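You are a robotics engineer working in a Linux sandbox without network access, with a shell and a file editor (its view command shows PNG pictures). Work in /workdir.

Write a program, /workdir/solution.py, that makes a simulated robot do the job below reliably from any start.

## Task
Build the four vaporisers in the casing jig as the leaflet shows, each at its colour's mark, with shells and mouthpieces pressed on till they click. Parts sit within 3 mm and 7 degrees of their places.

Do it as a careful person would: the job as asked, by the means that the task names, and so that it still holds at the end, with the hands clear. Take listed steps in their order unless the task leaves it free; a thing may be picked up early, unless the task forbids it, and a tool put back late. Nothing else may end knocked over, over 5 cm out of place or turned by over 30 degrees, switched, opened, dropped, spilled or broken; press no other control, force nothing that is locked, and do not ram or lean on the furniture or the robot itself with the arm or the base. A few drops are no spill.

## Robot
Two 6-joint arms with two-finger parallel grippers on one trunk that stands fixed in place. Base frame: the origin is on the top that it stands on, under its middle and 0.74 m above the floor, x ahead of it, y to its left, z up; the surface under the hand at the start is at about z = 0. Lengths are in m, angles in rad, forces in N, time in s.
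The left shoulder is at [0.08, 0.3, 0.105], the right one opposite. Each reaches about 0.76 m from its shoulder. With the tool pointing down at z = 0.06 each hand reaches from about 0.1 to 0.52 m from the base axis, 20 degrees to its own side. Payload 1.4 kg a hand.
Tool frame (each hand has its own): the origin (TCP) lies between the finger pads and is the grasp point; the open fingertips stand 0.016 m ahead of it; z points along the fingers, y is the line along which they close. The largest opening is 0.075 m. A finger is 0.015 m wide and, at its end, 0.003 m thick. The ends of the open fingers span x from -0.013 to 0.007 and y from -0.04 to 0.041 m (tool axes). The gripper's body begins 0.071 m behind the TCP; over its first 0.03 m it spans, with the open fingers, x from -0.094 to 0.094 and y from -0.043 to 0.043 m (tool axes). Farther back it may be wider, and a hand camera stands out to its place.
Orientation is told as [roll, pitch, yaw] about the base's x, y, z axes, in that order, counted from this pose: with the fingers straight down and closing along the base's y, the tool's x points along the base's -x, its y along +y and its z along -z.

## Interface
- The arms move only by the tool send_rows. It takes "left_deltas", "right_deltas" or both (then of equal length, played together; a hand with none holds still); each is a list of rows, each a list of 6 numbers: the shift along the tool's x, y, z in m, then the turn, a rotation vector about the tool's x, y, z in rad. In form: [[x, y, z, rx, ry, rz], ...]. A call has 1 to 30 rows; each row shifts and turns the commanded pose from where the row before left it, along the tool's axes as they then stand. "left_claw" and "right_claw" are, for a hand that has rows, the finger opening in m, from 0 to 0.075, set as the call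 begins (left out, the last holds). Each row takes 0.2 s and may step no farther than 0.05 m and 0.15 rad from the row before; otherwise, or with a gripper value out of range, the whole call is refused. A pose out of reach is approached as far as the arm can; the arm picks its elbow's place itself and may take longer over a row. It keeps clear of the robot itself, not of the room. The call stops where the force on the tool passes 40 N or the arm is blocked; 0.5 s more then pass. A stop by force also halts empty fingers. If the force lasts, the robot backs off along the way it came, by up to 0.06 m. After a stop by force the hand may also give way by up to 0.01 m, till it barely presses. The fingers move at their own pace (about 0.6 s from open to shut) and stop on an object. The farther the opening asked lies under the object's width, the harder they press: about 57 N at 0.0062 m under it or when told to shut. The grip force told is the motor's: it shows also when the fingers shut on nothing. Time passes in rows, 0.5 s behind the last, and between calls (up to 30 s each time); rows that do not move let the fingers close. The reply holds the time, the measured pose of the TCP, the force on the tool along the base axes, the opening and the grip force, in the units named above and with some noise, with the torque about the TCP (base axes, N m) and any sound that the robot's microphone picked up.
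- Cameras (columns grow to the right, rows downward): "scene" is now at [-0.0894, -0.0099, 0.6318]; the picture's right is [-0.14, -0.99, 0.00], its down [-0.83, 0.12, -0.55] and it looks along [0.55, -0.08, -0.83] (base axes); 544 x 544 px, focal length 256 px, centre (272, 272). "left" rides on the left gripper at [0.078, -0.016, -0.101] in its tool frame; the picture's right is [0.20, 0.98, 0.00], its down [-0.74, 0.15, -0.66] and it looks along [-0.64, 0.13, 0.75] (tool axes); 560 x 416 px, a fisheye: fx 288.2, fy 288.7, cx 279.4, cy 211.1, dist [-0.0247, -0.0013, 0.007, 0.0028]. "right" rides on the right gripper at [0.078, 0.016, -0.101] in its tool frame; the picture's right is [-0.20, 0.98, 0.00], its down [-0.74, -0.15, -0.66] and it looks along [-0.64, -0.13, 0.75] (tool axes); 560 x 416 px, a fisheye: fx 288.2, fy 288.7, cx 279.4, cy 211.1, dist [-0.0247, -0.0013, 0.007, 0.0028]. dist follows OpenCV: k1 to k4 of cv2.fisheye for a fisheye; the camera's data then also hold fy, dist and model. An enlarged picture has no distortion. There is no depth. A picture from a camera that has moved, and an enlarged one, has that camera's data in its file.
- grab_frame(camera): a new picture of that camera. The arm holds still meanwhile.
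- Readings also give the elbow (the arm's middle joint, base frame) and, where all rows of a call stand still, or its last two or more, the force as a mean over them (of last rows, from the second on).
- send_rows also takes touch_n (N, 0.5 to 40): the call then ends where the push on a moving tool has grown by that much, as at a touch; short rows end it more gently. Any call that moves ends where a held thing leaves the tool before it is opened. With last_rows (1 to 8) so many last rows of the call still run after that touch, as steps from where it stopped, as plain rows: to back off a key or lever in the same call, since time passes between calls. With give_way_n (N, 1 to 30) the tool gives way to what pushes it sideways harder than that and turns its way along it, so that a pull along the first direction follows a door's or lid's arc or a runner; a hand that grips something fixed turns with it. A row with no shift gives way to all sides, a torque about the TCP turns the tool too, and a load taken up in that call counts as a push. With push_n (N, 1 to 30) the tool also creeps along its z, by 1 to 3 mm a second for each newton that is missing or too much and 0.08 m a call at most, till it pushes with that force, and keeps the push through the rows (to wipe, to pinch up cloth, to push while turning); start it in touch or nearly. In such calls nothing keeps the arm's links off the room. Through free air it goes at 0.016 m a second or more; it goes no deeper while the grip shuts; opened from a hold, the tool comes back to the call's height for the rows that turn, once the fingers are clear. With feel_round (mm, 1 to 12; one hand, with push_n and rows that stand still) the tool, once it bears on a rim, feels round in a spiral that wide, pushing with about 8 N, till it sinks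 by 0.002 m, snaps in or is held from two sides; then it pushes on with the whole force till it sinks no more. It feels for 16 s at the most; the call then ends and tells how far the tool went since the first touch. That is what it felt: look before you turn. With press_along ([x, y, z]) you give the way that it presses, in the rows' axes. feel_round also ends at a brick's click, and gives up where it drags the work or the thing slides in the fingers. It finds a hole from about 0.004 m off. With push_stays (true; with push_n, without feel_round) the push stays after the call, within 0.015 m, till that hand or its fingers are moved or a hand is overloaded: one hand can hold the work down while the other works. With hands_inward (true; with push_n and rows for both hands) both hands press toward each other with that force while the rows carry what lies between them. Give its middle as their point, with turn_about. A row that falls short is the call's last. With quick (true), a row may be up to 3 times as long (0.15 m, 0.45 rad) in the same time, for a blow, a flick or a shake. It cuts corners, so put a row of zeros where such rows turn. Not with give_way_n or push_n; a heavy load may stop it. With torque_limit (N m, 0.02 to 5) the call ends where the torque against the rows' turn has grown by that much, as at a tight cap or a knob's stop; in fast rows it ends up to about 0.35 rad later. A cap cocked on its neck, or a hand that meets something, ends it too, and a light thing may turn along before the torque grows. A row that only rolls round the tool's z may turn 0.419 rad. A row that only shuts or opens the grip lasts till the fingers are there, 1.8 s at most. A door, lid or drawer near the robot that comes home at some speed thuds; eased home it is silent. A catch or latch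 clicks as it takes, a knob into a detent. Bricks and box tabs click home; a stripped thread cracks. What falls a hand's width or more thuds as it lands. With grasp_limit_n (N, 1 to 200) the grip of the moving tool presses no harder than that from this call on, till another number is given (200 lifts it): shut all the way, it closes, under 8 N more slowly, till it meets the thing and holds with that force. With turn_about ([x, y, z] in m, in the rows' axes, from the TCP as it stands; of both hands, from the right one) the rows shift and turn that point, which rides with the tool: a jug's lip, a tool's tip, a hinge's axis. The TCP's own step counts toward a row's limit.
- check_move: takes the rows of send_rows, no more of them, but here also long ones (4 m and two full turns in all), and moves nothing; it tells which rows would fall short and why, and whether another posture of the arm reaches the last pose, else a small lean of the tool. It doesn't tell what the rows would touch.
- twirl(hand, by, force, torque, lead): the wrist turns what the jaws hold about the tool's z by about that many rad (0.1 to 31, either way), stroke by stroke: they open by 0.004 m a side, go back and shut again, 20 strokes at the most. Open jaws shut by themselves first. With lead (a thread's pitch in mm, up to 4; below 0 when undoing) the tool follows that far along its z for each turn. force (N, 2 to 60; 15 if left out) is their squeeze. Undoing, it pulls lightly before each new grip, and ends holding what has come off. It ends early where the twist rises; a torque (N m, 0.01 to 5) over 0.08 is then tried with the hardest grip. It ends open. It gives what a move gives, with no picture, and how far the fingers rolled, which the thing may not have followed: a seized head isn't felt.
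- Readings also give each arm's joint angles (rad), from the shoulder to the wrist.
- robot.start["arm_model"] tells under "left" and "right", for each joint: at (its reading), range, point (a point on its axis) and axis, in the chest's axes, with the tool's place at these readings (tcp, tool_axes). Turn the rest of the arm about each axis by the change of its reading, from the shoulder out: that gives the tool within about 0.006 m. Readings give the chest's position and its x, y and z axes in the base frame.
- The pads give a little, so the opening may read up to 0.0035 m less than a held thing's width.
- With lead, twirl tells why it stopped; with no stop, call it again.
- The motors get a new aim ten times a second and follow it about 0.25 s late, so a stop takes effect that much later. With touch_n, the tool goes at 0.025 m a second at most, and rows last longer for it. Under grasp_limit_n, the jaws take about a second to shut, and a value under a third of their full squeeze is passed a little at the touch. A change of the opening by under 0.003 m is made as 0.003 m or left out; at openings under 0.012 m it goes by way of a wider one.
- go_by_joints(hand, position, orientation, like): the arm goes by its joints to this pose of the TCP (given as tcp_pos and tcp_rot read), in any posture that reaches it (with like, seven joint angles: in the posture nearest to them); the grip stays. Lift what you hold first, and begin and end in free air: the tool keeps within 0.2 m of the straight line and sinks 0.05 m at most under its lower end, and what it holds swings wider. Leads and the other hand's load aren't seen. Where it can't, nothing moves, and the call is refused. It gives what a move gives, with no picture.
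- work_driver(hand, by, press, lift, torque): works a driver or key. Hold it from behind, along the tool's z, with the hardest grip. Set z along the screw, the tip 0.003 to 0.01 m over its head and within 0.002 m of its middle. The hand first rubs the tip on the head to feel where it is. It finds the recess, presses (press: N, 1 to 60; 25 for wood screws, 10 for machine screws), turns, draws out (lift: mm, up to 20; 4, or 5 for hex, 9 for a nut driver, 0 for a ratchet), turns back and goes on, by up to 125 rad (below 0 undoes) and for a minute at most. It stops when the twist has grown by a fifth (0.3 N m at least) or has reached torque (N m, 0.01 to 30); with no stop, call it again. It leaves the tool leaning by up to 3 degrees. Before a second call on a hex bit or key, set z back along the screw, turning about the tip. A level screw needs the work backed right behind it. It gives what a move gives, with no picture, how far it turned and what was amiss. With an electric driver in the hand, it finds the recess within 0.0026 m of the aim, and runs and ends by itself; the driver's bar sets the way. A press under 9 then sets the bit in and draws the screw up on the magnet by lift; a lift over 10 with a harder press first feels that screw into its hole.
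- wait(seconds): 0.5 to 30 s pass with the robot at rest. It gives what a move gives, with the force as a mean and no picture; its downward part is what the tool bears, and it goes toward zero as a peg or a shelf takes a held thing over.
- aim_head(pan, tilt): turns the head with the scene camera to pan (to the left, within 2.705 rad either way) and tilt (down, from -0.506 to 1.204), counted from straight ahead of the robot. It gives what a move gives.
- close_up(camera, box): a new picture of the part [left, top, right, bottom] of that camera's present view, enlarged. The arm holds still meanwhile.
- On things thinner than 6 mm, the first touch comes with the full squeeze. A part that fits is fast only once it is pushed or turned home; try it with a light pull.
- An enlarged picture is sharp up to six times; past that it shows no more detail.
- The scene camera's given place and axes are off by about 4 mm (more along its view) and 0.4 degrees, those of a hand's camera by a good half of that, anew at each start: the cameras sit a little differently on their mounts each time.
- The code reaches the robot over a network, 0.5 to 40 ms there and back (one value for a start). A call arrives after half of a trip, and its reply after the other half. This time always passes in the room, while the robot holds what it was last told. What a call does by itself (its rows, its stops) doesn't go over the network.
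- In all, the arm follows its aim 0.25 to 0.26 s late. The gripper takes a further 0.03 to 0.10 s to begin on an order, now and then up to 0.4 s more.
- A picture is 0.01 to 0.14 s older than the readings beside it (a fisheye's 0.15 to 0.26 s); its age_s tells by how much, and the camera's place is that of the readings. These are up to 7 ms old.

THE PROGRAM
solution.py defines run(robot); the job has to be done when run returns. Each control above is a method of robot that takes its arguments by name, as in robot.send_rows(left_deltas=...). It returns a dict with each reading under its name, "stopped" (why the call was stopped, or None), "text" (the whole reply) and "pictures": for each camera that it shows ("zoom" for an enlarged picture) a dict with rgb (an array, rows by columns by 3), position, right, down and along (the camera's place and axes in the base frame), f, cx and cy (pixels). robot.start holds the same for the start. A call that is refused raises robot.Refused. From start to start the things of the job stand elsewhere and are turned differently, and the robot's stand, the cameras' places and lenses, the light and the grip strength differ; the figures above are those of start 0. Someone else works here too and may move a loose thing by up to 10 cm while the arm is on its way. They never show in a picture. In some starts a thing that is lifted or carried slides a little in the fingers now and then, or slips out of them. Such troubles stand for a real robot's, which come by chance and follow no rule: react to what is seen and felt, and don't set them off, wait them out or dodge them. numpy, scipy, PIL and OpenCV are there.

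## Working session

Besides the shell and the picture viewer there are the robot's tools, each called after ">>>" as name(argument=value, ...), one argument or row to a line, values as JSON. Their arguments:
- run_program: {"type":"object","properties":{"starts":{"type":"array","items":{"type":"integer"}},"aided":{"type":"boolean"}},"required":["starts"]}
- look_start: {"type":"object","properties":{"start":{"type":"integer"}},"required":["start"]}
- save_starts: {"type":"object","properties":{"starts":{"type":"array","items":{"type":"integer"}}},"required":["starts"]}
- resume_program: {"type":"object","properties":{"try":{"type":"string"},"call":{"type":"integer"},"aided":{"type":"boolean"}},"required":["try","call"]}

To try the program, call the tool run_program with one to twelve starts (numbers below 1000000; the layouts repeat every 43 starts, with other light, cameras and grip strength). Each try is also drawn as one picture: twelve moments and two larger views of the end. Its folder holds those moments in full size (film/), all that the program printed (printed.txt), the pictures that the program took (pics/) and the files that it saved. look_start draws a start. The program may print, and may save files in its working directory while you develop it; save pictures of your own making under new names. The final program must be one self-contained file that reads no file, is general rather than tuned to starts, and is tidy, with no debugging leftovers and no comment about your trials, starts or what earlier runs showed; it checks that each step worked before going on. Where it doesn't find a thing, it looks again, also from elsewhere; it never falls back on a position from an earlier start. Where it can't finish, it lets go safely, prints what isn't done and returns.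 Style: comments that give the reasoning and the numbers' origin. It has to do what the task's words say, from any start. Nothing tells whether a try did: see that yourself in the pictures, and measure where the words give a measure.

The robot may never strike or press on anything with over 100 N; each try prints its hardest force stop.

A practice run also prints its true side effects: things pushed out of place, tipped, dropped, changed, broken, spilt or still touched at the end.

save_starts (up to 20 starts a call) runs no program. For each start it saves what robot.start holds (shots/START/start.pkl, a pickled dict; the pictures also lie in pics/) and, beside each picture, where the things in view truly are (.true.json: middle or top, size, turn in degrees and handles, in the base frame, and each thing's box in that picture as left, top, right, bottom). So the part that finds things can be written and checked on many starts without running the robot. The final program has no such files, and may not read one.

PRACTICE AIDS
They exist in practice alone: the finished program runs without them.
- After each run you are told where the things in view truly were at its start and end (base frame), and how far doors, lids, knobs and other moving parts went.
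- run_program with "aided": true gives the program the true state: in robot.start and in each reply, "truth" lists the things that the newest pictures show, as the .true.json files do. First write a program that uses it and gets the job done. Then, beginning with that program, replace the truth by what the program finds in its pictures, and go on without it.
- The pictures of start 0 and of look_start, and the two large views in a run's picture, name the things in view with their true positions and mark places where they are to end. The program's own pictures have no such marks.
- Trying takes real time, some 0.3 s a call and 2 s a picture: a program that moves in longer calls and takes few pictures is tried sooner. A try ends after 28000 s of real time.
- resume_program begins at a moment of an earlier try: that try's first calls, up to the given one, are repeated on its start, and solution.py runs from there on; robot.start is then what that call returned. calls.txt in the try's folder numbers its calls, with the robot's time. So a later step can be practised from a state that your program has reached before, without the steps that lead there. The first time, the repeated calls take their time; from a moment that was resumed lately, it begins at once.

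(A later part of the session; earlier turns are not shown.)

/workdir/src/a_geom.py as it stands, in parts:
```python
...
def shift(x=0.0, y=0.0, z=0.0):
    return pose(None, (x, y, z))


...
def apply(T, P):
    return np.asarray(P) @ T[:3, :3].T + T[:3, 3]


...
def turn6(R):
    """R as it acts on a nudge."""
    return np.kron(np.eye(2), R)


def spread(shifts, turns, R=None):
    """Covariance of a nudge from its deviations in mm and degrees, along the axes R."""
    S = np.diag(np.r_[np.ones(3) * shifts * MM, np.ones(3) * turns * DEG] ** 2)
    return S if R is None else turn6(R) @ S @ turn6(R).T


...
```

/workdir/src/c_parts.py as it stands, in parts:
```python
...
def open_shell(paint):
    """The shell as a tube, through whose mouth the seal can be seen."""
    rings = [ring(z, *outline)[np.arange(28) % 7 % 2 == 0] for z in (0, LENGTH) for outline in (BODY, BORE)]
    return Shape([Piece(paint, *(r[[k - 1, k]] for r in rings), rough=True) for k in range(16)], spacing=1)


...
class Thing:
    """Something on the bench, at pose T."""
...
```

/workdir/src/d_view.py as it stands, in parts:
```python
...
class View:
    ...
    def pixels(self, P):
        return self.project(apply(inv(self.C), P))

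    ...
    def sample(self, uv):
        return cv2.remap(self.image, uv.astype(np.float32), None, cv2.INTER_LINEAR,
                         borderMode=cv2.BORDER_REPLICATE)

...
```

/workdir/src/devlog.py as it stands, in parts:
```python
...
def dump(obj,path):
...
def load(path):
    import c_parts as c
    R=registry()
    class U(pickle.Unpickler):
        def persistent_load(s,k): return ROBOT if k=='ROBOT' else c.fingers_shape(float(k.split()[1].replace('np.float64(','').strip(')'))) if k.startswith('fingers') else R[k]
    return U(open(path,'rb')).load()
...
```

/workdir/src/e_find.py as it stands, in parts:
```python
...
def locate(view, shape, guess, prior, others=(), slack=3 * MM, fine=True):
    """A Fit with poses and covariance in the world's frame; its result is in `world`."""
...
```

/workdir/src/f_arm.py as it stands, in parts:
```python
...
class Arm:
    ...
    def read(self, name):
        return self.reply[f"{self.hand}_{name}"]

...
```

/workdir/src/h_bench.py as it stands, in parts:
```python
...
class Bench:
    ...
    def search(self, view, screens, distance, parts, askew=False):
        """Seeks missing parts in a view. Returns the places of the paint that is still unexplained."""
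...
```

View /tmp/m.png

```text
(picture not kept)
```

```bash
cd /workdir; cat src/d_view.py; cat src/devlog.py
```

```text
from b_shape import *  # DEV


# ---------------------------------------------------------------------------
# Pictures, and the fit of a shape's pose to the edges in one.
# ---------------------------------------------------------------------------
BENCH_RGB = np.array([0.66, 1.0, 0.85])  # the green mat, in the light that makes white white


def white_balance(rgb, otherwise=np.full(3, 1 / 120)):
    """Gains that bring the mat in this picture to BENCH_RGB; each camera has its own cast."""
    x = rgb.reshape(-1, 3).astype(float)
    r, g, b = x.T
    mat = (g > 1.2 * r) & (g > 1.02 * b) & (b > 1.05 * r) & (g > 40)
    return BENCH_RGB / np.median(x[mat], 0) if mat.mean() > 0.03 else otherwise


def paints_of(colour):
    """How much each balanced colour looks like each paint, from 0 to 1.

    Ratios of the channels hardly change in shade. As (log R/G, log B/G) the mat lies at
    (-0.4, -0.15), red at (1.1, -0.1), yellow at (0.2, -1.3), blue at (-0.55, 0.6), purple
    at (0.45, 0.85) and greys at 0; the ramps lie about halfway between.
    """
    logs = np.log(np.maximum(colour, 0) + np.float32(0.04))
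    a, b = logs[..., 0] - logs[..., 1], logs[..., 2] - logs[..., 1]
    light = logs.max(-1)
    red = ramp(a - np.abs(b), 0.15, 0.45)
    yellow = ramp(-b - np.maximum(a, 0), 0.3, 0.6)
    blue = np.minimum(ramp(b - 0.3 * a, 0.22, 0.5), ramp(-a, 0.0, 0.2))
    purple = np.minimum(np.minimum(ramp(b, 0.18, 0.42), ramp(a, -0.1, 0.1)), ramp(b - 0.5 * a, 0, 0.2))
    rest = np.maximum(1 - red - yellow - blue - purple, 0)
    bench = rest * ramp(-a, 0.16, 0.32) * ramp(light, -1.3, -0.95)
    grey = rest - bench
    return np.stack([bench, red, yellow, blue, purple, grey * ramp(light, -0.75, -0.4),
                     grey * ramp(-light, 0.1, 0.45), grey, light], -1)


def camera_pose(picture):
    u, _, v = np.linalg.svd(np.array([picture[k] for k in ("right", "down", "along")], float).T)
    return pose(u @ v, picture["position"])


class View:
    """A picture with its camera. `C` is the best guess of the camera's true pose."""

    def __init__(self, picture, gains, C=None):
        self.image = picture["rgb"].astype(np.float32) * gains.astype(np.float32)
        self.size = np.array(self.image.shape[1::-1])
        self.f = np.array([picture["f"], picture.get("fy", picture["f"])])
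        self.centre = np.array([picture["cx"], picture["cy"]]) - 0.5  # pixels count from their corner
        self.dist = picture.get("dist")
        self.C = camera_pose(picture) if C is None else C
        self.maps = {}
        self.screens = []  # what of the robot's hand is in the way
        self.made_of = picture, gains  # DEV

    def project(self, P):
        """Pixels of points given in the camera's frame."""
        P = np.asarray(P)
        if self.dist is None:
            return P[..., :2] / np.maximum(P[..., 2:], 1e-3) * self.f + self.centre
        r = np.linalg.norm(P[..., :2], axis=-1, keepdims=True) + 1e-12
        t = np.arctan2(r, P[..., 2:])
        t = t * np.polyval([*self.dist[::-1], 1], np.minimum(t, 1.2) ** 2)
        return P[..., :2] * t / r * self.f + self.centre

    def pixels(self, P):
        return self.project(apply(inv(self.C), P))

    def rays(self, uv):
        xy = (np.asarray(uv, float) - self.centre) / self.f
        if self.dist is not None:
            r = np.linalg.norm(xy, axis=-1, keepdims=True) + 1e-12
            t = r
            for _ in range(3):
                t = r / np.polyval([*self.dist[::-1], 1], np.minimum(t, 1.2) ** 2)
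            xy = xy * np.tan(np.minimum(t, 1.5)) / r
        return unit(np.concatenate([xy, np.ones_like(xy[..., :1])], -1))

    def on_plane(self, uv, z):
        d = self.rays(uv) @ self.C[:3, :3].T
        return self.C[:3, 3] + d * (z - self.C[2, 3]) / d[..., 2:]

    def inside(self, uv, margin=0):
        return ((uv >= margin) & (uv <= self.size - 1 - margin)).all(-1)

    def sample(self, uv):
        return cv2.remap(self.image, uv.astype(np.float32), None, cv2.INTER_LINEAR,
                         borderMode=cv2.BORDER_REPLICATE)

    def paint_map(self, step):
        """Paints of the picture shrunk `step` times."""
        if step not in self.maps:
            small = cv2.resize(self.image, None, fx=1 / step, fy=1 / step, interpolation=cv2.INTER_AREA)
            small = small if step > 1 else cv2.GaussianBlur(small, (0, 0), 0.7)
            self.maps[step] = np.empty(small.shape[:2] + (LIGHT + 1,), np.float32)
            for top in range(0, len(small), 64):  # in strips, to spare memory
                self.maps[step][top:top + 64] = paints_of(small[top:top + 64])
        return self.maps[step]


class Outline:
    """The edge points of a shape at pose T (camera frame) that the picture should show.

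    Two rays, just either side of each point, tell which paints meet there, and whether
    one of the `others` (shape, pose) hides it. `key` is the paint whose map should step
    down along the normal where `sign` is 1, up where it is -1. With `plain`, any change of
    colour counts too, though less, and edges that no paint tells (`sign` 0) are taken in.
    """

    def __init__(self, view, shape, T, others=(), most=260, plain=False):
        eye = inv(T)[:3, 3]
        sight = unit(eye - shape.points)
        f1, f2 = (shape.n1 * sight).sum(1), (shape.n2 * sight).sum(1)
        chosen = np.flatnonzero(shape.exact & ((f1 * f2 < 0) | ((f1 > 0) & (f2 > 0) & shape.crease)))
        P = apply(T, shape.points[chosen])
        chosen = chosen[view.inside(view.project(P), 4) & (P[:, 2] > 0.02)]
        if len(chosen) > 2 * most:
            chosen = chosen[np.linspace(0, len(chosen) - 1, 2 * most).astype(int)]
        P = apply(T, shape.points[chosen])
        uv, depth = view.project(P), np.linalg.norm(P, axis=1)
        run = unit(view.project(P + 1e-4 * shape.tangents[chosen] @ T[:3, :3].T) - uv)
        normal = run[:, ::-1] * (1, -1)
        aside = np.maximum(1.5, 0.35 * MM * view.f[0] / depth)[:, None] * normal
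        rays = view.rays(np.vstack([uv - aside, uv + aside]))
        own, piece = shape.hit(T, rays)
        paint = np.where(np.isinf(own), BENCH, shape.paints[piece])
        met, depths = own.copy(), np.tile(depth, 2)
        for other, pose_ in others:
            centre = apply(pose_, other.centre)
            near = np.flatnonzero(np.linalg.norm(np.cross(rays, centre), axis=1) < other.radius)
            if len(near):
                t, piece = other.hit(pose_, rays[near])
                closer = t < met[near]
                met[near[closer]], paint[near[closer]] = t[closer], other.paints[piece[closer]]
        in_front = (met < depths - 4 * MM).reshape(2, -1)
        hidden = in_front.all(0) | (in_front & (met < own).reshape(2, -1)).any(0)
        mine = np.isfinite(own).reshape(2, -1)
        before, after = paint.reshape(2, -1)
        # The more telling paint is the key: a colour before the mat; black is told by lightness.
        rank = np.array([2, 3, 3, 3, 3, 1, 0, 0])
        first = rank[before] + 0.5 * mine[0] >= rank[after] + 0.5 * mine[1]
        key, sign = np.where(first, before, after), np.where(first, 1, -1)
        grey = rank[key] < 3
        key[grey & ((before == BLACK) | (after == BLACK))] = LIGHT
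        sign[(before == after) | (grey & ((before == MIXED) | (after == MIXED)))] = 0
        keep = np.flatnonzero(~hidden & mine.any(0) & ((sign != 0) | plain))
        self.points, self.uv, self.normal = shape.points[chosen[keep]], uv[keep], normal[keep]
        self.key, self.sign = key[keep], sign[keep]
        self.view, self.plain = view, plain

    def __len__(self):
        return len(self.points)

    def move(self, T):
        self.uv = self.view.project(apply(T, self.points))

    def search(self, reach):
        """Offset (px) along each normal to the best edge within reach, and its strength."""
        w = 2 if reach < 5 else int(2 + reach / 5)
        s = np.arange(-reach - w - 1, reach + w + 2)
        line = self.uv[:, None] + s[None, :, None] * self.normal[:, None]
        side = self.normal[:, None, ::-1] * (1, -1)
        colour = sum(self.view.sample(line + k * side) for k in (-1, 0, 1)) / 3
        n = np.arange(len(self))
        levels = np.dstack([paints_of(colour)[n, :, self.key], np.log(np.maximum(colour, 0) + 0.15)])
        total = np.cumsum(np.pad(levels, ((0, 0), (1, 0), (0, 0))), 1)
        at = np.arange(w + 1, len(s) - w - 1)
        steps = (total[:, at] - total[:, at - w] - total[:, at + w + 1] + total[:, at + 1]) / w
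        step = np.tanh(1.2 * steps[..., 0] * (self.sign * np.where(self.key == LIGHT, 1.6, 1))[:, None])
        if self.plain:
            step = np.maximum(step, 0) + 0.5 * np.tanh(4 * np.abs(steps[..., 1:]).max(2))
        step *= self.view.inside(line[:, at], 1)
        best = (step * np.exp(-0.5 * (s[at] / (reach + 1.0)) ** 2)).argmax(1)
        strength, i = step[n, best], at[best]
        # The paint maps are not linear in a blurred edge; its true place is where the
        # colour itself changes fastest.
        window = colour[n[:, None], i[:, None] + np.arange(-3, 4)]
        change = np.diff(window, axis=1) @ unit(window[:, -1] - window[:, 0])[..., None]
        weight = np.maximum(change[..., 0] - 0.4 * change.max(1), 0) + 1e-9
        return s[i] + weight @ np.arange(-2.5, 3) / weight.sum(1), strength

    def slide(self, reach):
        """The shift of the whole outline (px) that suits the paint maps best, and how well."""
        step = int(np.clip(round(reach / 16), 1, 6))
        maps = self.view.paint_map(step)
        use = np.flatnonzero(self.sign)[::max(1, len(self) // 120)]
        k = np.arange(-(reach // step), reach // step + 1, dtype=np.int32)
        du, dv = (g.ravel() for g in np.meshgrid(k, k))
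        score = 0
        for way in (-1, 1):
            u, v = np.round((self.uv[use] + 0.5) / step - 0.5 + way * 1.6 * self.normal[use]).astype(np.int32).T
            values = maps[np.clip(v[:, None] + dv, 0, maps.shape[0] - 1),
                          np.clip(u[:, None] + du, 0, maps.shape[1] - 1), self.key[use, None]]
            score = score - way * self.sign[use, None] * values
        score = np.clip(score, -1, 1).mean(0)
        best = (score - 0.05 * (du * du + dv * dv) * (step / reach) ** 2).argmax()
        return np.array([du[best], dv[best]]) * step, score[best]


def colour_shown(view, shape, T, others):
    """How much of a shape's colour the picture shows where it should; 1 if little of it is in sight."""
    uv = view.project(apply(T, shape.corners))
    grid = np.stack(np.meshgrid(*np.linspace(uv.min(0), uv.max(0), 24).T), -1)
    rays = view.rays(grid.reshape(-1, 2))
    depth, piece = shape.hit(T, rays)
    coloured = np.array([p.paint in COLOURS and not p.dark for p in shape.pieces])
    use = np.flatnonzero(np.isfinite(depth) & coloured[piece] & view.inside(grid).ravel())
    for other, pose_ in others:
        if len(use) >= 60:
            use = use[other.hit(pose_, rays[use])[0] > depth[use] - MM]
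    return paints_of(view.sample(grid)).reshape(len(rays), -1)[use, shape.paints[piece[use]]].mean() if len(use) >= 60 else 1.0


class Fit:
    """Pose T of a shape in the camera's frame, from a guess with covariance `prior`.

    `support` is the share of its outline that is found on an edge and `sharpness` the share found
    to within 0.3 mm; `info` is what the picture alone tells about the pose (inverse covariance),
    `count` the number of points in view, `evidence` how many more of them fit than would by chance.
    """

    # Filled in by whoever knows the camera's pose: the pose in the world's frame, its covariance,
    # how many standard deviations it lies from the guess, and for a core how well it faces.
    world, doubt, surprise, mark = None, None, 0.0, 0.0

    def __init__(self, view, shape, guess, prior, others=(), slack=3 * MM, start=None, fine=True):
        self.args = view, shape, guess, prior, others, slack  # DEV
        self.T = guess.copy() if start is None else start.copy()
        self.support, self.sharpness, self.evidence, self.count = 0.0, 0.0, 0.0, 0
        self.info, most = np.zeros((6, 6)), 260 if fine else 120
        middle = apply(self.T, shape.centre)
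        depth = norm(middle) if shape.radius < 0.06 else max(0.6 * norm(middle), 0.1)
        scale = view.f[0] / depth
        reach = int(np.clip(slack * scale, 3, 100))
        if reach > 14:
            outline = Outline(view, shape, self.T, others, most)
            if len(outline) < 12:
                return
            duv = outline.slide(reach)[0]
            uv = outline.uv.mean(0)
            distance = np.linalg.norm(apply(self.T, outline.points), axis=1).mean()
            self.T[:3, 3] += (view.rays(uv + duv) - view.rays(uv)) * distance
            reach = int(np.clip(reach / 3, 10, 20))
        # Light and shade make an outline look some 0.2 mm larger or smaller all round, which
        # passes for a shift along the line of sight. That share is taken out again at the end.
        swell = np.r_[middle * 0.2 * MM / shape.radius, 0, 0, 0]
        belief = np.linalg.inv(prior + np.outer(swell, swell))
        reaches = [reach] * 2 + [r for r in (12, 8, 5) if r < reach] + [3] * (2 + fine)
        for k, reach in enumerate(reaches):
            plain = fine and k >= 2 and reach <= max(5, MM * scale)  # else any edge nearby would do
            if k % 2 == 0 or k == len(reaches) - 1 or plain > outline.plain:
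                outline = Outline(view, shape, self.T, others, most, plain)
            if len(outline) < 12:
                if plain or not fine:
                    return
                continue
            outline.move(self.T)
            offset, strength = outline.search(reach)
            target = outline.uv + offset[:, None] * outline.normal
            found = ramp(strength, 0.18, 0.45)
            for width in (0.6, 0.35, 0.25):
                P = apply(self.T, outline.points)
                uv = view.project(P)
                slope = np.stack([((view.project(P + 1e-5 * e) - uv) * outline.normal).sum(1)
                                  for e in np.eye(3)], 1) / 1e-5
                J = np.hstack([slope, np.cross(P - self.T[:3, 3], slope)])
                miss = ((target - uv) * outline.normal).sum(1)
                soft = max(reach * width, 0.2 * MM * scale)
                weight = found / (1 + (miss / soft) ** 2) ** 2
                # Neighbouring points share their errors: count them as 40 independent ones,
                # each off by the blur (0.35 px) and the model's own error (0.1 mm).
                weight *= min(1, 40 / len(miss)) / (0.35 ** 2 + (0.1 * MM * scale) ** 2 + 0.1 * (reach - 3))
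                info, pull = (J.T * weight) @ J, (J.T * weight) @ miss
                self.T = nudge(self.T, np.linalg.solve(info + belief, pull + belief @ gap(self.T, guess)))
        self.T = nudge(self.T, -swell * (swell @ belief @ gap(guess, self.T)))
        self.info = info - np.outer(info @ swell, info @ swell) / (1 + swell @ info @ swell)
        self.count = len(outline)
        share = np.where(outline.sign == 0, 0.15, 1)  # a crease shows only in some lights
        if fine:  # edges alone can deceive: an empty nest has just the outline of a cap
            found = found * ramp(colour_shown(view, shape, self.T, others), 0.03, 0.15)
        self.support = float(np.average(found * (np.abs(miss) < max(1.5, 0.45 * MM * scale)), weights=share))
        self.sharpness = float(np.average(found * np.exp(-(miss / max(0.8, 0.3 * MM * scale)) ** 2), weights=share))
        self.evidence = (self.sharpness - 0.2) * share.sum()
        self.outline, self.miss, self.found = outline, miss, found  # DEV


def best_fit(view, shape, guess, prior, others=(), slack=3 * MM, start=None):
    """A wide search can end on a neighbouring edge; then one that keeps nearer does better."""
    fit = Fit(view, shape, guess, prior, others, slack, start)
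    for narrow in (2.2 * MM, 1 * MM):
        if fit.support < 0.85 and narrow < slack:
            fit = max(fit, Fit(view, shape, guess, prior, others, narrow, start), key=lambda f: f.evidence)
    return fit
"""Development logging; not part of the solution."""
import os, pickle, time, re, sys, io
import numpy as np, cv2
np.set_printoptions(precision=2, suppress=True, linewidth=200)
ON=False; n=0; clock=0.0; T0=time.time(); file=None; CFG={}; calls=0; ROBOT=None
class OverTime(BaseException): pass
class Proxy:
    def __init__(s,robot): s._r=robot; s.start=robot.start; s.Refused=robot.Refused
    def __getattr__(s,name):
        f=getattr(s._r,name)
        def call(**k):
            global calls,clock
            if time.time()-T0>CFG['LIMIT']: raise OverTime()
            r=f(**k); calls+=1; clock=r.get('clock',clock); s.last=r
            return r
        return call
def begin(robot):
    global ON,file,ROBOT
    ON=True; file=open('dev.txt','w'); os.makedirs('fits',exist_ok=True)
    exec(open('/workdir/dev/cfg.py').read(),CFG); ROBOT=Proxy(robot); return ROBOT
def say(*a):
    if ON: print('%4.0f %4.0f'%(clock,time.time()-T0),*a,file=file,flush=True)
def reply(arm):
    for l in arm.reply['text'].split('\n'):
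        if not re.match(r'(left|right)[_ ](tcp|ft|mean|gripper|grasp|joint|elbow)|clock|chest|head|stops so far',l): say('   !',l[:260])
    if ON: pickle.dump((calls,arm.hand,arm.aim,{k:v for k,v in arm.reply.items() if k not in('pictures','truth')}),open('replies.pkl','ab'))
def six(d): return '(%s)mm (%s)deg'%(' '.join('%.1f'%(x*1e3) for x in d[:3]),' '.join('%.1f'%np.degrees(x) for x in d[3:]))
def registry():
    import c_parts as c
    R={k:getattr(c,k) for k in dir(c) if isinstance(getattr(c,k),(c.Shape,c.Kind))}
    for k,kind in list(R.items()):
        if isinstance(kind,c.Kind): R.update({f'{k}.{p}':s for p,s in kind.shapes.items()})
    return R
def _view(pic,gains,C):
    from d_view import View
    return View(pic,gains,C)
def dump(obj,path):
    import c_parts as c, d_view
    names={id(v):k for k,v in registry().items()}
    class P(pickle.Pickler):
        def persistent_id(s,o):
            if id(o) in names: return names[id(o)]
            if isinstance(o,Proxy): return 'ROBOT'
            if isinstance(o,c.Shape) and hasattr(o,'opening'): return 'fingers %r'%o.opening
        def reducer_override(s,o):
            if isinstance(o,d_view.View): return _view,(*o.made_of,o.C)
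            if isinstance(o,d_view.Outline): return int,()
            return NotImplemented
    with open(path,'wb') as f: P(f).dump(obj)
def load(path):
    import c_parts as c
    R=registry()
    class U(pickle.Unpickler):
        def persistent_load(s,k): return ROBOT if k=='ROBOT' else c.fingers_shape(float(k.split()[1].replace('np.float64(','').strip(')'))) if k.startswith('fingers') else R[k]
    return U(open(path,'rb')).load()
def checkpoint(tag,*state):
    if ON and CFG.get('CHECK',1) and ROBOT is not None: dump(state,'ck%04d.pkl'%calls); say('   CK',calls,tag,'%d MB'%(__import__('resource').getrusage(0).ru_maxrss/1024))
def resume():
    global calls
    calls=int(re.search(r'ck(\d+)',CFG['RESUME']).group(1)); return load('/workdir/runs/'+CFG['RESUME'])
def picture(view): return np.ascontiguousarray(np.clip(view.image*125,0,255).astype('u1')[...,::-1])
def overlay(im,fits):
    for f in fits:
        if hasattr(f,'outline') and f.count:
            f.outline.move(f.T)
            for (u,v),m,g in zip(f.outline.uv,f.miss,f.found):
                cv2.circle(im,(int(u*16),int(v*16)),14,(255,0,255) if g>.5 and abs(m)<2 else (0,255,255),-1,cv2.LINE_AA,4)
    return im
def fit(view,fits,tag):
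    global n
    if not ON: return
    fits=fits if isinstance(fits,(list,tuple)) else [fits]
    im=overlay(picture(view),fits)
    n+=1; cv2.putText(im,'%d %s %.0fs'%(n,tag,clock),(4,16),0,0.5,(255,255,255),1,cv2.LINE_AA)
    cv2.imwrite('fits/%03d.jpg'%n,im,[1,88])
    dump((tag,view,fits),'fits/%03d.pkl'%n)
    say('   #%d'%n,tag,' '.join('sup %.2f n %d'%(f.support,f.count) for f in fits))
def scene(view,parts,*more):
    if not ON: return
    global n
    from d_view import Outline,inv
    im=picture(view)
    for p in parts:
        if p.T is not None:
            for u,v in Outline(view,p.shape,inv(view.C)@p.T,most=60).uv: cv2.circle(im,(int(u*16),int(v*16)),14,(255,0,255),-1,cv2.LINE_AA,4)
    n+=1; cv2.imwrite('fits/%03d.jpg'%n,im,[1,88]); dump(('scene',view,parts,*more),'fits/%03d.pkl'%n)
    say('   #%d scene; missing'%n,[p.name for p in parts if p.T is None])
def start_number(): return int(re.search(r'start(\d+)',os.getcwd()).group(1))
def choose(job): return [job.nests[k] for k in CFG.get('NESTS',{}).get(start_number(),range(4))]
def truth(name=''):
    """aided runs: what the newest pictures show"""
    return [(t['name'],t['centre'],t.get('tilt'),t.get('yaw')) for t in ROBOT.last.get('truth') or [] if name in t['name']][:2]
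def own(A,B):
    """B seen from A, in A's axes"""
    from a_geom import gap,turn6
    return six(turn6(A[:3,:3].T)@gap(A,B))
def move(m,tag):
    say(tag,m.part.name,m.arm.hand,"cost %.1f width %.0f height %.0f lean %.0f"%(m.cost,m.width*1e3,m.height*1e3,np.degrees(np.arccos(np.clip(-m.G[2,2],-1,1)))),"final" if m.rest is None else "via tilt %.0f at %s"%(np.degrees(np.arccos(np.clip(m.target[2,2],-1,1))),(m.rest[:2,3]*1e3).round()))
def trouble(t,job):
    import traceback
    say('TROUBLE',t)
    if type(t).__name__!='Trouble': say(traceback.format_exc())
def versus(arm,tag):
    """aided: the held part as reckoned, and truly"""
    from a_geom import apply
    if arm.held.kind.name not in CFG.get('VERSUS',()): return
    T=arm.tool@arm.in_hand; c=apply(T,arm.held.shape.centre); v=arm.look(apply(T,arm.held.shape.corners),0.02); fit(v,[],tag)
    t=min(ROBOT.last.get('truth') or [],key=lambda t:np.linalg.norm(np.array(t['centre'])-c),default=None)
    if t: say('   versus',tag,(c*1e3).round(1),'tilt %.1f'%np.degrees(np.arccos(T[2,2])),'true',t['centre'],t.get('tilt'))
```

```bash
cd /workdir; cat src/e_find.py; ls runs | awk -F_ '{print $1}' | uniq -c | tail -20; nproc; free -g
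```

```text
from c_parts import *  # DEV
from d_view import *  # DEV


def find_jig(view):
    """The jig's pose from a picture of the bench, or None."""
    cell = 3 * MM
    x, y = np.meshgrid(np.arange(0.1, 0.5, cell), np.arange(-0.55, 0.55, cell), indexing="ij")
    uv = view.pixels(np.stack([x, y, np.full_like(x, 6 * MM)], -1))
    flat = paints_of(view.sample(uv)) * view.inside(uv)[..., None]
    best = (0, None)
    for yaw in np.arange(-120, -59, 3) * DEG:
        score = 0
        for k, colour in enumerate(COLOURS):
            for paint, across, size in ((colour, -30, (3, 9)), (BLACK, 16, (2, 12)), (BLACK, -16, (2, 12))):
                d = rz(yaw) @ [(k - 1.5) * 62 * MM, across * MM, 0] / cell
                mean = cv2.blur(flat[..., paint], size[::-1])
                moved = cv2.warpAffine(mean, np.float32([[1, 0, -d[1]], [0, 1, -d[0]]]), mean.shape[::-1])
                score = score + moved * (1 if paint == colour else 0.25)
        at = np.unravel_index(score.argmax(), score.shape)
        best = max(best, (score[at], (x[at], y[at], yaw)), key=lambda b: b[0])
    if best[0] < 2.2:
        return None
    x, y, yaw = best[1]
    return pose(rz(yaw), (x, y, 0))


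def locate(view, shape, guess, prior, others=(), slack=3 * MM, fine=True):
    """A Fit with poses and covariance in the world's frame; its result is in `world`."""
    back = inv(view.C)
    R = turn6(back[:3, :3])
    task = view, shape, back @ guess, R @ prior @ R.T, [(o.shape, back @ o.T) for o in others], slack
    fit = best_fit(*task) if fine else Fit(*task, fine=False)
    fit.world = view.C @ fit.T
    return fit


def in_sight(lens, C, P, things, margin=4):
    """Which points a camera at pose C has in its picture, with none of the things before them."""
    back = inv(C)
    P = apply(back, P)
    rays, depth = unit(P), np.linalg.norm(P, axis=1)
    seen = lens.inside(lens.project(P), margin) & (P[:, 2] > 0.03)
    for thing in things:
        near = np.flatnonzero(seen & (np.linalg.norm(np.cross(rays, apply(back, thing.middle)), axis=1) < thing.shape.radius))
        if len(near):
            seen[near] = thing.shape.hit(back @ thing.T, rays[near])[0] > depth[near] - 2 * MM
    return seen


def facing(view, core, fit, others):
    """How well a fit has the core's battery on the right side. Turned by half, a core has much the
    same outline, but its blue is then wrong over 0.2 to 0.45 of the battery's area."""
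    back, battery = inv(view.C), Shape([p for p in core.shape.pieces if p.paint == BLUE])
    P = apply(fit.T, battery.corners)
    uv = view.project(P)
    margin = 0.25 * np.ptp(uv, axis=0).max()
    grid = np.stack(np.meshgrid(*np.linspace(uv.min(0) - margin, uv.max(0) + margin, 50).T), -1)
    rays, free = view.rays(grid.reshape(-1, 2)), view.inside(grid).ravel()
    depth, piece = core.shape.hit(fit.T, rays)
    drawn = np.isfinite(depth) & (core.shape.paints[piece] == BLUE)
    for other in others:
        behind = np.inf if BLUE in other.shape.paints else norm(P.mean(0))
        free &= other.shape.hit(back @ other.T, rays)[0] >= np.minimum(depth, behind)
    wrong = np.abs(paints_of(view.sample(grid))[..., BLUE].ravel() - drawn)[free].sum()
    return 0.5 * fit.sharpness - wrong / max(np.isfinite(battery.hit(fit.T, rays)[0]).sum(), 1)


def band_wrong(view, shell, T, others):
    """Whether a shell shows its colour where pose T has the white band, and less so near its other end."""
    coloured = []
    for z, unseen in ((BAND, 0.0), (LENGTH - BAND, 0.3)):
        corners = ring(z, *BODY)
        P = apply(T, along_edges(corners, np.roll(corners, 1, 0), 2 * MM)[0])
        uv = view.pixels(P[in_sight(view, view.C, P, others + [Thing(shell.name, shell.shape, T)])])
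        coloured.append(paints_of(view.sample(uv[None]))[0, :, shell.paint].mean() if len(uv) > 7 else unseen)
    dev.say("   band %.2f %.2f" % tuple(coloured))  # DEV
    return coloured[0] > coloured[1] + 0.3


def shows_through(view, shape, fit, behind, others):
    """The share of a thing's edges that are seen although the fitted shape should hide them."""
    back = inv(view.C)
    lines = Outline(view, behind.shape, back @ behind.T, [(t.shape, back @ t.T) for t in others if t is not behind], 900)
    if len(lines) == 0:
        return 0.0
    hidden = np.all([np.isfinite(shape.hit(fit.T, view.rays(lines.uv + k * lines.normal))[0]) for k in (-6, 6)], axis=0)
    return (lines.search(2)[1][hidden] > 0.35).sum() / max(hidden.sum(), 10)


NEAREST = 20 * MM  # nothing nearer to a camera is drawn


def draw(canvas, view, shape, T, step, corner=(0, 0), label=None):
    """Paints a shape at world pose T into a picture shrunk `step` times, far pieces first."""
    M = inv(view.C) @ T
    eye = inv(M)[:3, 3]
    for piece in sorted(shape.pieces, key=lambda p: -(abs(eye[2] - np.clip(eye[2], *p.span))
                                                      + 0.01 * norm(eye - p.middle))):
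        P = apply(M, piece.corners) - (0, 0, NEAREST)
        A, B = P[P[:, 2] > 0][:, None], P[P[:, 2] <= 0]
        if len(A):  # what lies behind the camera is cut off
            P = np.vstack([A[:, 0], (A + (B - A) * A[..., 2:] / (A - B)[..., 2:]).reshape(-1, 3)]) + (0, 0, NEAREST)
            uv = (view.project(P) + 0.5) / step - 0.5 - corner
            hull = cv2.convexHull(np.clip(uv * 16, -1e6, 1e6).astype(np.int32))
            cv2.fillConvexPoly(canvas, hull, int(piece.paint if label is None else label), cv2.LINE_8, 4)


def resting(shape, R, xy, floor=0.0):
    """The pose with turn R that has its middle over xy and its lowest corner on the floor."""
    return pose(R, (*(xy - (R @ shape.centre)[:2]), floor - (shape.corners @ R[2]).min()))


class Search:
    """Looks for parts in a view, by what they would add to a drawing of the things known.

    Each patch of paint that the drawing lacks is compared with every way a missing part
    can lie. The best few are fitted to the edges, and the one that explains most is kept.
    `flat` things lie under parts; `screens` may hide them; `zone` tells where parts can be.
    With `askew`, parts may also lean on something, as they do after a fall.
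    """

    SUITS = 2.45  # a part in plain view suits the picture by about 3.4, a false one by less than this

    def __init__(self, view, flat, screens, zone, distance, askew=False):
        self.view, self.flat, self.screens, self.zone, self.askew = view, list(flat), list(screens), zone, askew
        self.step = max(1, round(1.3 * MM * view.f[0] / distance))
        self.paints = view.paint_map(self.step)
        self.parts, self.labels = [], None

    def floor(self, P):
        """What a part at P most likely stands on: the jig's plate or the bench."""
        x, y, _ = apply(inv(self.flat[0].T), P)
        return PLATE * MM * (JIG.low[0] < x < JIG.high[0] and JIG.low[1] < y < JIG.high[1])

    def gains(self):
        """For each paint, what a pixel gains by being drawn in it instead of as it is."""
        view, size = self.view, self.paints.shape[:2]
        labels, front, blind = (np.zeros(size, np.uint8) for _ in range(3))
        for thing in self.flat + sorted(self.parts, key=lambda t: -norm(t.middle - view.C[:3, 3])):
            draw(labels, view, thing.shape, thing.T, self.step)
        for things, canvas in ((self.parts, front), (self.screens, blind)):
            for thing in things:
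                draw(canvas, view, thing.shape, thing.T, self.step, label=1)
        self.labels = labels[..., None]
        gain = self.paints[..., :LIGHT] - np.take_along_axis(self.paints, self.labels, 2)
        # Where a known part is drawn, a new one may as well lie behind it.
        gain[front > 0] = np.maximum(gain[front > 0], -0.15)
        gain[blind > 0] = np.minimum(gain[blind > 0], 0) * 0.3
        return gain

    def patches(self, gain, paint):
        """Box, area and place of each unexplained patch of a paint."""
        mask = cv2.morphologyEx((gain[..., paint] > 0.5).astype(np.uint8), cv2.MORPH_OPEN, np.ones((3, 3)))
        _, _, stats, centres = cv2.connectedComponentsWithStats(mask)
        for (x, y, w, h, area), centre in zip(stats[1:], centres[1:]):
            P = self.view.on_plane((centre + 0.5) * self.step - 0.5, 15 * MM)
            pixel = norm(P - self.view.C[:3, 3]) * self.step / self.view.f[0]
            if 50 < area * (pixel / MM) ** 2 < 9000 and self.zone(P):
                yield (x, y, w, h), area, P

    def template(self, shape, T):
        """A small drawing of the shape, and where its corner lies."""
        uv = (self.view.pixels(apply(T, shape.corners)) + 0.5) / self.step - 0.5
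        corner = np.floor(uv.min(0)).astype(int) - 3
        size = np.minimum(np.ceil(uv.max(0)).astype(int) + 4 - corner, 400)
        canvas = np.zeros(size[::-1], np.uint8)
        draw(canvas, self.view, shape, T, self.step, corner)
        return canvas, corner

    @staticmethod
    def window(gain, corner, size):
        out = np.zeros((size[1], size[0], gain.shape[2]), np.float32)
        low, high = np.maximum(corner, 0), np.minimum(corner + size, gain.shape[1::-1])
        if (high > low).all():
            (a, b), (c, d) = low - corner, high - corner
            out[b:d, a:c] = gain[low[1]:high[1], low[0]:high[0]]
        return out

    def scores(self, gain, part, canvas, low, size):
        """The gain of a drawing at each place in a window, less the same paint just outside it."""
        area = self.window(gain, low, size)
        rim = cv2.dilate((canvas > 0).astype(np.uint8), np.ones((5, 5))) > (canvas > 0)
        layers = [(np.maximum(area[..., part.paint], 0), -0.6 * rim)]
        layers += [(area[..., p], canvas == p) for p in set(part.shape.paints)]
        return sum(cv2.matchTemplate(np.ascontiguousarray(a), b.astype(np.float32), cv2.TM_CCORR) for a, b in layers)

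    def guesses(self, gain, part, paint, box, area):
        """The best place and heading for each way the part can lie on a patch of one of its paints."""
        view, shape = self.view, part.shape
        centre = (np.array(box[:2]) + np.array(box[2:]) / 2) * self.step
        leans = [rx(0)] + [turn(a * DEG) for turn in (rx, ry) for a in (22, -22) if self.askew and part.kind is not CORE]
        for lean, (rest, usual) in itertools.product(leans, part.kind.rests):
            rest = lean @ rest
            half = part.kind.symmetric and abs(rest[2, 2]) > 0.99
            height = resting(shape, rest, np.zeros(2))[2, 3] + (rest @ shape.centre)[2]
            floor = self.floor(view.on_plane(centre, height))
            height += floor
            xy = view.on_plane(centre, height)[:2]
            found = []
            for yaw in np.arange(0, 180 if half else 360, 15) * DEG:
                T = resting(shape, rz(yaw) @ rest, xy, floor)
                canvas, corner = self.template(shape, T)
                v, u = np.nonzero(canvas == paint)
                if not 0 < len(u) <= 5 * area:
                    continue
                # Slide it so that this paint covers the patch, or any piece of a larger one.
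                play = np.abs(np.array(box[2:]) - (np.ptp(u), np.ptp(v))) // 2 + 4
                low = np.array(box[:2]) + np.array(box[2:]) // 2 - ((u.min() + u.max()) // 2, (v.min() + v.max()) // 2) - play
                scores = self.scores(gain, part, canvas, low, 2 * play + canvas.shape[::-1])
                _, score, _, at = cv2.minMaxLoc(scores)
                moved = view.on_plane(centre + (low + at - corner) * self.step, height)[:2]
                found.append((score * (0.9 + 0.1 * usual), yaw, usual, resting(shape, rz(yaw) @ rest, moved, floor)))
            found.sort(key=lambda f: -f[0])
            other = [f for f in found if abs(wrap(f[1] - found[0][1], np.pi if half else 2 * np.pi)) > 50 * DEG]
            for score, _, usual, T in found[:1] + other[:1]:
                yield score, part, usual, T

    def shading(self, shape, T, canvas, corner):
        """Correlation of the picture's lightness with the rule that tops are light and hollows dark."""
        v, u = np.nonzero(canvas)
        uv = np.stack([u, v], 1) + corner
        uv = uv[((uv >= 0) & (uv < self.paints.shape[1::-1])).all(1)][::max(1, len(uv) // 400)]
        rays = self.view.rays((uv + 0.5) * self.step - 0.5)
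        M = inv(self.view.C) @ T
        depth, piece = shape.hit(M, rays)
        use = np.isfinite(depth) & (shape.paints[piece] == shape.paints[0])
        if use.sum() < 20:
            return 0.0
        P = apply(inv(M), rays[use] * depth[use, None])
        normals = np.stack([shape.distance(P + 1e-5 * e) - shape.distance(P - 1e-5 * e) for e in np.eye(3)], 1)
        model = np.where([shape.pieces[i].dark for i in piece[use]], -0.6, unit(normals) @ T[2, :3])
        light = self.paints[uv[use, 1], uv[use, 0], LIGHT]
        model, light = model - model.mean(), light - light.mean()
        return float(model @ light / np.sqrt((model @ model + 0.02 * len(P)) * (light @ light + 0.005 * len(P))))

    def judge(self, gain, part, usual, T):
        """Fits a guess to the edges. Returns how likely it is beside other readings, how well it
        suits the picture, and its pose."""
        near = [t for t in self.flat + self.parts + self.screens
                if t in self.screens or norm(t.middle - T[:3, 3]) < t.shape.radius + 0.15]
        loose = 10 if self.askew else 7 if part.kind is CORE and T[2, 2] < 0.9 else 0.7
        prior = spread([4, 4, loose * 0.6], [loose, loose, 10])
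        if self.askew:  # it may lie on top of something, and so be nearer than it was thought
            sight = np.r_[unit(T[:3, 3] - self.view.C[:3, 3]) * 8 * MM, 0, 0, 0]
            prior += np.outer(sight, sight)
        fit = locate(self.view, part.shape, T, prior, near, 4 * MM, fine=False)
        canvas, corner = self.template(part.shape, fit.world)
        size = np.array(canvas.shape[::-1])
        score = float(self.scores(gain, part, canvas, corner, size)[0, 0])
        stands_out = (canvas > 0) & (canvas != self.window(self.labels, corner, size)[..., 0])
        if score < 0.2 * max(stands_out.sum(), 10) or not self.zone(apply(fit.world, part.shape.centre)):
            return -np.inf, 0.0, T
        lowest = apply(fit.world, part.shape.corners)[:, 2].min()
        if lowest < 0:  # it only seems smaller than it is
            sight = fit.world[:3, 3] - self.view.C[:3, 3]
            fit.world = shift(*sight * -lowest / min(sight[2], -0.05)) @ fit.world
        match = np.take_along_axis(self.window(self.paints, corner, size), canvas[..., None], 2)[canvas > 0].mean()
        back = inv(self.view.C)
        lines = Outline(self.view, part.shape, fit.T, [(t.shape, back @ t.T) for t in near], 150, plain=True)
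        creases = lines.search(1)[1][lines.sign == 0] if len(lines) else []
        suits = (match + fit.support + (np.mean(creases) if len(creases) > 8 else 0.4)
                 + self.shading(part.shape, fit.world, canvas, corner))
        if 1.9 < suits < self.SUITS:  # odd light spoils paint and shading, but no false part has such sharp edges
            fine = locate(self.view, part.shape, fit.world, spread(2, 2), near, 2 * MM)
            suits += 0.55 * (fine.sharpness > 0.5 and fine.evidence > 40)
        self.last = np.round([match, fit.support, np.mean(creases) if len(creases) > 8 else 0.4, suits], 2)  # DEV
        area = score * (self.step * norm(fit.T[:3, 3]) / self.view.f[0] / MM) ** 2
        return np.log(area) + suits + 0.5 * fit.sharpness + 0.7 * usual, suits, fit.world

    def options(self, gain, paint, parts, readings):
        """The readings of a paint's patches as one of these parts that suit the picture."""
        kinds = {part.kind: part for part in parts}
        for box, area, _ in self.patches(gain, paint):
            key = (paint, *box, area, paint == parts[0].paint)
            if key not in readings:
                guesses = sorted((g for p in kinds.values() for g in self.guesses(gain, p, paint, box, area)),
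                                 key=lambda g: -g[0])
                readings[key] = [(*self.judge(gain, *g[1:]), g[1].kind) for g in guesses[:8]
                                 if g[0] > max(0.62 * guesses[0][0], 0.2 * area)]
            yield from ((likely, T, kinds[kind], key) for likely, suits, T, kind in readings[key]
                        if kind in kinds and suits > self.SUITS)

    def run(self, missing, known=()):
        """Gives each missing part that is seen its pose."""
        self.parts, missing, readings = list(known), list(missing), {}
        while missing:
            gain, cores = self.gains(), [part for part in missing if part.kind is CORE]
            options = [option for paint in {part.paint for part in missing}
                       for option in self.options(gain, paint, [p for p in missing if p.paint == paint], readings)]
            if cores and not options:  # before the white leaflet, a core shows only by its battery or its board
                options = [option for paint in (BLUE, BLACK) for option in self.options(gain, paint, cores, readings)]
            if not options:
                break
            _, T, part, key = max(options, key=lambda option: option[0])
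            loose = self.askew or abs(T[2, 2]) < 0.9  # on a rounded side it can rest at many angles
            part.T, part.doubt = T, spread([2.5, 2.5, 2], 5) if loose else spread([2.5, 2.5, 0.7], [1, 1, 5])
            readings[key] = []
            missing.remove(part)
            self.parts.append(part)
            # Readings of other patches that this part has just explained are void.
            for key, old in list(readings.items()):
                if any(norm(apply(r[2], r[3].centre) - part.middle) < 0.06 for r in old):
                    del readings[key]
      4 018
      4 019
      4 020
      6 021
      6 022
      1 023
      1 024
      1 025
      1 026
      2 027
      1 028
      6 029
      8 030
      8 031
     10 032
     10 033
     10 034
      1 035
      1 036
     10 037
2
               total        used        free      shared  buff/cache   available
Mem:               3           0           2           0           1           3
Swap:              0           0           0
```

```bash
mkdir -p /tmp/x_start118 && cd /tmp/x_start118 && export OMP_NUM_THREADS=1 OPENBLAS_NUM_THREADS=1 && cat > sealtest.py <<'EOF'
import sys,glob,re,pickle
sys.path.insert(0,'/workdir/src'); sys.path.insert(0,'/workdir/dev')
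import devlog as dev
from j_job import *
def hole(view,T):
    a=np.linspace(0,2*np.pi,12,endpoint=False)
    def light(r):
        P=apply(T,np.c_[r*np.cos(a),r*np.sin(a),np.full(12,13.6)]*MM)
        return view.sample(view.pixels(P)[None])[0].mean(1)
    inner,outer=light(0.6),light(3.2)
    return np.median(inner),np.sort(outer)[2],np.median(outer),outer.max()
out=[]
for d in sorted(glob.glob('/workdir/runs/03[0-7]_start*')):
    try: lines=open(d+'/dev.txt').read().split('\n')
    except: continue
    for i,l in enumerate(lines):
        m=re.search(r'#(\d+) built',l)
        if not m: continue
        nxt=' '.join(lines[i+1:i+3])
        kind='seal' if 'built top seal' in nxt else 'shell' if re.search(r'built \w+ shell',nxt) else 'other' if 'CK' in nxt else 'inspect'
        if kind=='other': continue
        try: tag,view,fits=dev.load(f'{d}/fits/{int(m[1]):03d}.pkl')
        except Exception as e: print(e); continue
        jf,fit=fits
        _,shape,guess,prior,others,slack=fit.args
        if shape is SEAL.shapes[WHITE]:
            h=hole(view,fit.world); out.append((d[-12:],m[1],kind+'+',fit.support,fit.sharpness,*h))
        elif shape in SHELL.shapes.values():
            paint=[p for p,s in SHELL.shapes.items() if s is shape][0]
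            seat=view.C@guess@shift(z=63.5*MM)
            oth=[Thing('o',s,view.C@T) for s,T in others]+[Thing('s',open_shell(paint),view.C@guess@inv(view.C@guess)@fit.world)]
            R=turn6(seat[:3,:3])
            f=locate(view,SEAL.shapes[WHITE],seat,R@spread(1,[.7,.7,2.5])@R.T+spread(.25,.15),oth,4*MM)
            h=hole(view,f.world); out.append((d[-12:],m[1],kind+'-',f.support,f.sharpness,*h))
        else: continue
        print(*out[-1][:3],' '.join('%.2f'%x for x in out[-1][3:]),flush=True)
pickle.dump(out,open('out.pkl','wb'))
EOF
timeout 550 python3 sealtest.py > log.txt 2>&1; tail -5 log.txt; wc -l log.txt
```

```text
/037_start97 113 shell- 0.31 0.20 0.26 0.17 0.22 0.48
/037_start97 119 seal+ 0.68 0.59 0.42 1.18 1.19 1.23
/037_start97 124 seal+ 0.82 0.70 0.48 1.10 1.13 1.18
/037_start97 129 seal+ 0.85 0.75 0.27 0.85 0.86 0.86
/037_start97 134 seal+ 0.78 0.69 0.24 0.83 0.83 0.85
377 log.txt
```

```bash
cd /tmp/x_start118 && python3 - <<'EOF'
import pickle,numpy as np
o=pickle.load(open('out.pkl','rb'))
for k in ('seal+','shell-','inspect+','inspect-'):
    r=[x for x in o if x[2]==k]
    if not r: continue
    a=np.array([x[3:] for x in r]); ratio=a[:,2]/a[:,3]
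    print(k,len(r),'support',np.percentile(a[:,0],[0,5,50,95,100]).round(2),'ratio',np.percentile(ratio,[0,1,5,50,95,99,100]).round(2))
    if k.startswith('inspect'):
        for x,q in zip(r,ratio): print('   ',x[:3],np.round(x[3:],2),round(q,2))
    else:
        idx=np.argsort(-ratio if k=='seal+' else ratio)[:6]
        for i in idx: print('   ',r[i][:3],np.round(r[i][3:],2),round(ratio[i],2))
        if k=='shell-': print('   accepted',[(x[0],x[1],round(x[3],2),round(q,2)) for x,q in zip(r,ratio) if x[3]>0.55])
EOF
```

```text
seal+ 179 support [0.63 0.67 0.79 0.92 0.94] ratio [0.16 0.19 0.21 0.29 0.42 0.46 0.6 ]
    ('/032_start62', '149', 'seal+') [0.8  0.69 0.81 1.35 1.36 1.39] 0.6
    ('/031_start44', '138', 'seal+') [0.85 0.71 0.56 1.12 1.12 1.15] 0.5
    ('/034_start94', '108', 'seal+') [0.69 0.58 0.52 1.14 1.16 1.18] 0.45
    ('/031_start43', '132', 'seal+') [0.66 0.57 0.5  1.11 1.13 1.14] 0.45
    ('/031_start44', '123', 'seal+') [0.72 0.64 0.51 1.14 1.15 1.17] 0.45
    ('/037_start97', '124', 'seal+') [0.82 0.7  0.48 1.1  1.13 1.18] 0.44
shell- 183 support [0.16 0.21 0.34 0.48 0.55] ratio [0.83 0.84 0.86 1.02 1.57 1.76 1.97]
    ('/032_start57', '86', 'shell-') [0.47 0.29 0.38 0.46 0.51 0.68] 0.83
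    ('/032_start56', '114', 'shell-') [0.43 0.29 0.35 0.42 0.43 0.45] 0.83
    ('/031_start50', '81', 'shell-') [0.45 0.32 0.17 0.2  0.22 0.27] 0.84
    ('/034_start74', '70', 'shell-') [0.24 0.14 0.37 0.44 0.45 0.73] 0.84
    ('/032_start53', '73', 'shell-') [0.52 0.32 0.32 0.38 0.43 0.54] 0.85
    ('037_start109', '102', 'shell-') [0.42 0.27 0.11 0.13 0.16 0.23] 0.85
   accepted [('/030_start27', '77', 0.55, np.float64(1.28))]
inspect+ 9 support [0.   0.   0.74 0.9  0.95] ratio [0.24 0.24 0.24 0.35 1.11 1.15 1.16]
    ('/031_start45', '197', 'inspect+') [0.79 0.7  0.43 1.49 1.49 1.5 ] 0.29
    ('/031_start45', '200', 'inspect+') [0.95 0.79 0.51 1.46 1.46 1.48] 0.35
    ('/031_start54', '180', 'inspect+') [0.82 0.69 0.34 1.44 1.46 1.49] 0.24
    ('/031_start54', '183', 'inspect+') [0.78 0.7  0.37 1.47 1.47 1.49] 0.25
    ('/034_start29', '156', 'inspect+') [0.7  0.57 0.39 1.39 1.4  1.4 ] 0.28
    ('/034_start89', '220', 'inspect+') [0.   0.   0.87 0.86 0.87 0.88] 1.02
    ('/034_start89', '223', 'inspect+') [0.   0.   0.86 0.84 0.85 0.87] 1.02
    ('037_start118', '124', 'inspect+') [0.45 0.35 1.06 0.91 0.97 1.06] 1.16
    ('037_start118', '127', 'inspect+') [0.74 0.61 0.84 0.96 1.05 1.13] 0.87
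inspect- 6 support [0.   0.1  0.48 0.7  0.76] ratio [0.68 0.7  0.77 1.03 1.16 1.17 1.17]
    ('/031_start43', '121', 'inspect-') [0.76 0.63 0.92 0.81 1.03 1.11] 1.14
    ('/031_start47', '137', 'inspect-') [0.5  0.39 1.06 1.04 1.05 1.11] 1.03
    ('/031_start54', '112', 'inspect-') [0.39 0.32 0.28 0.27 0.34 1.46] 1.04
    ('/031_start54', '115', 'inspect-') [0.49 0.31 0.3  0.44 1.05 1.51] 0.68
    ('/034_start89', '224', 'inspect-') [0.   0.   0.86 0.84 0.85 0.87] 1.02
    ('037_start118', '126', 'inspect-') [0.47 0.34 1.09 0.93 0.97 1.06] 1.17
```

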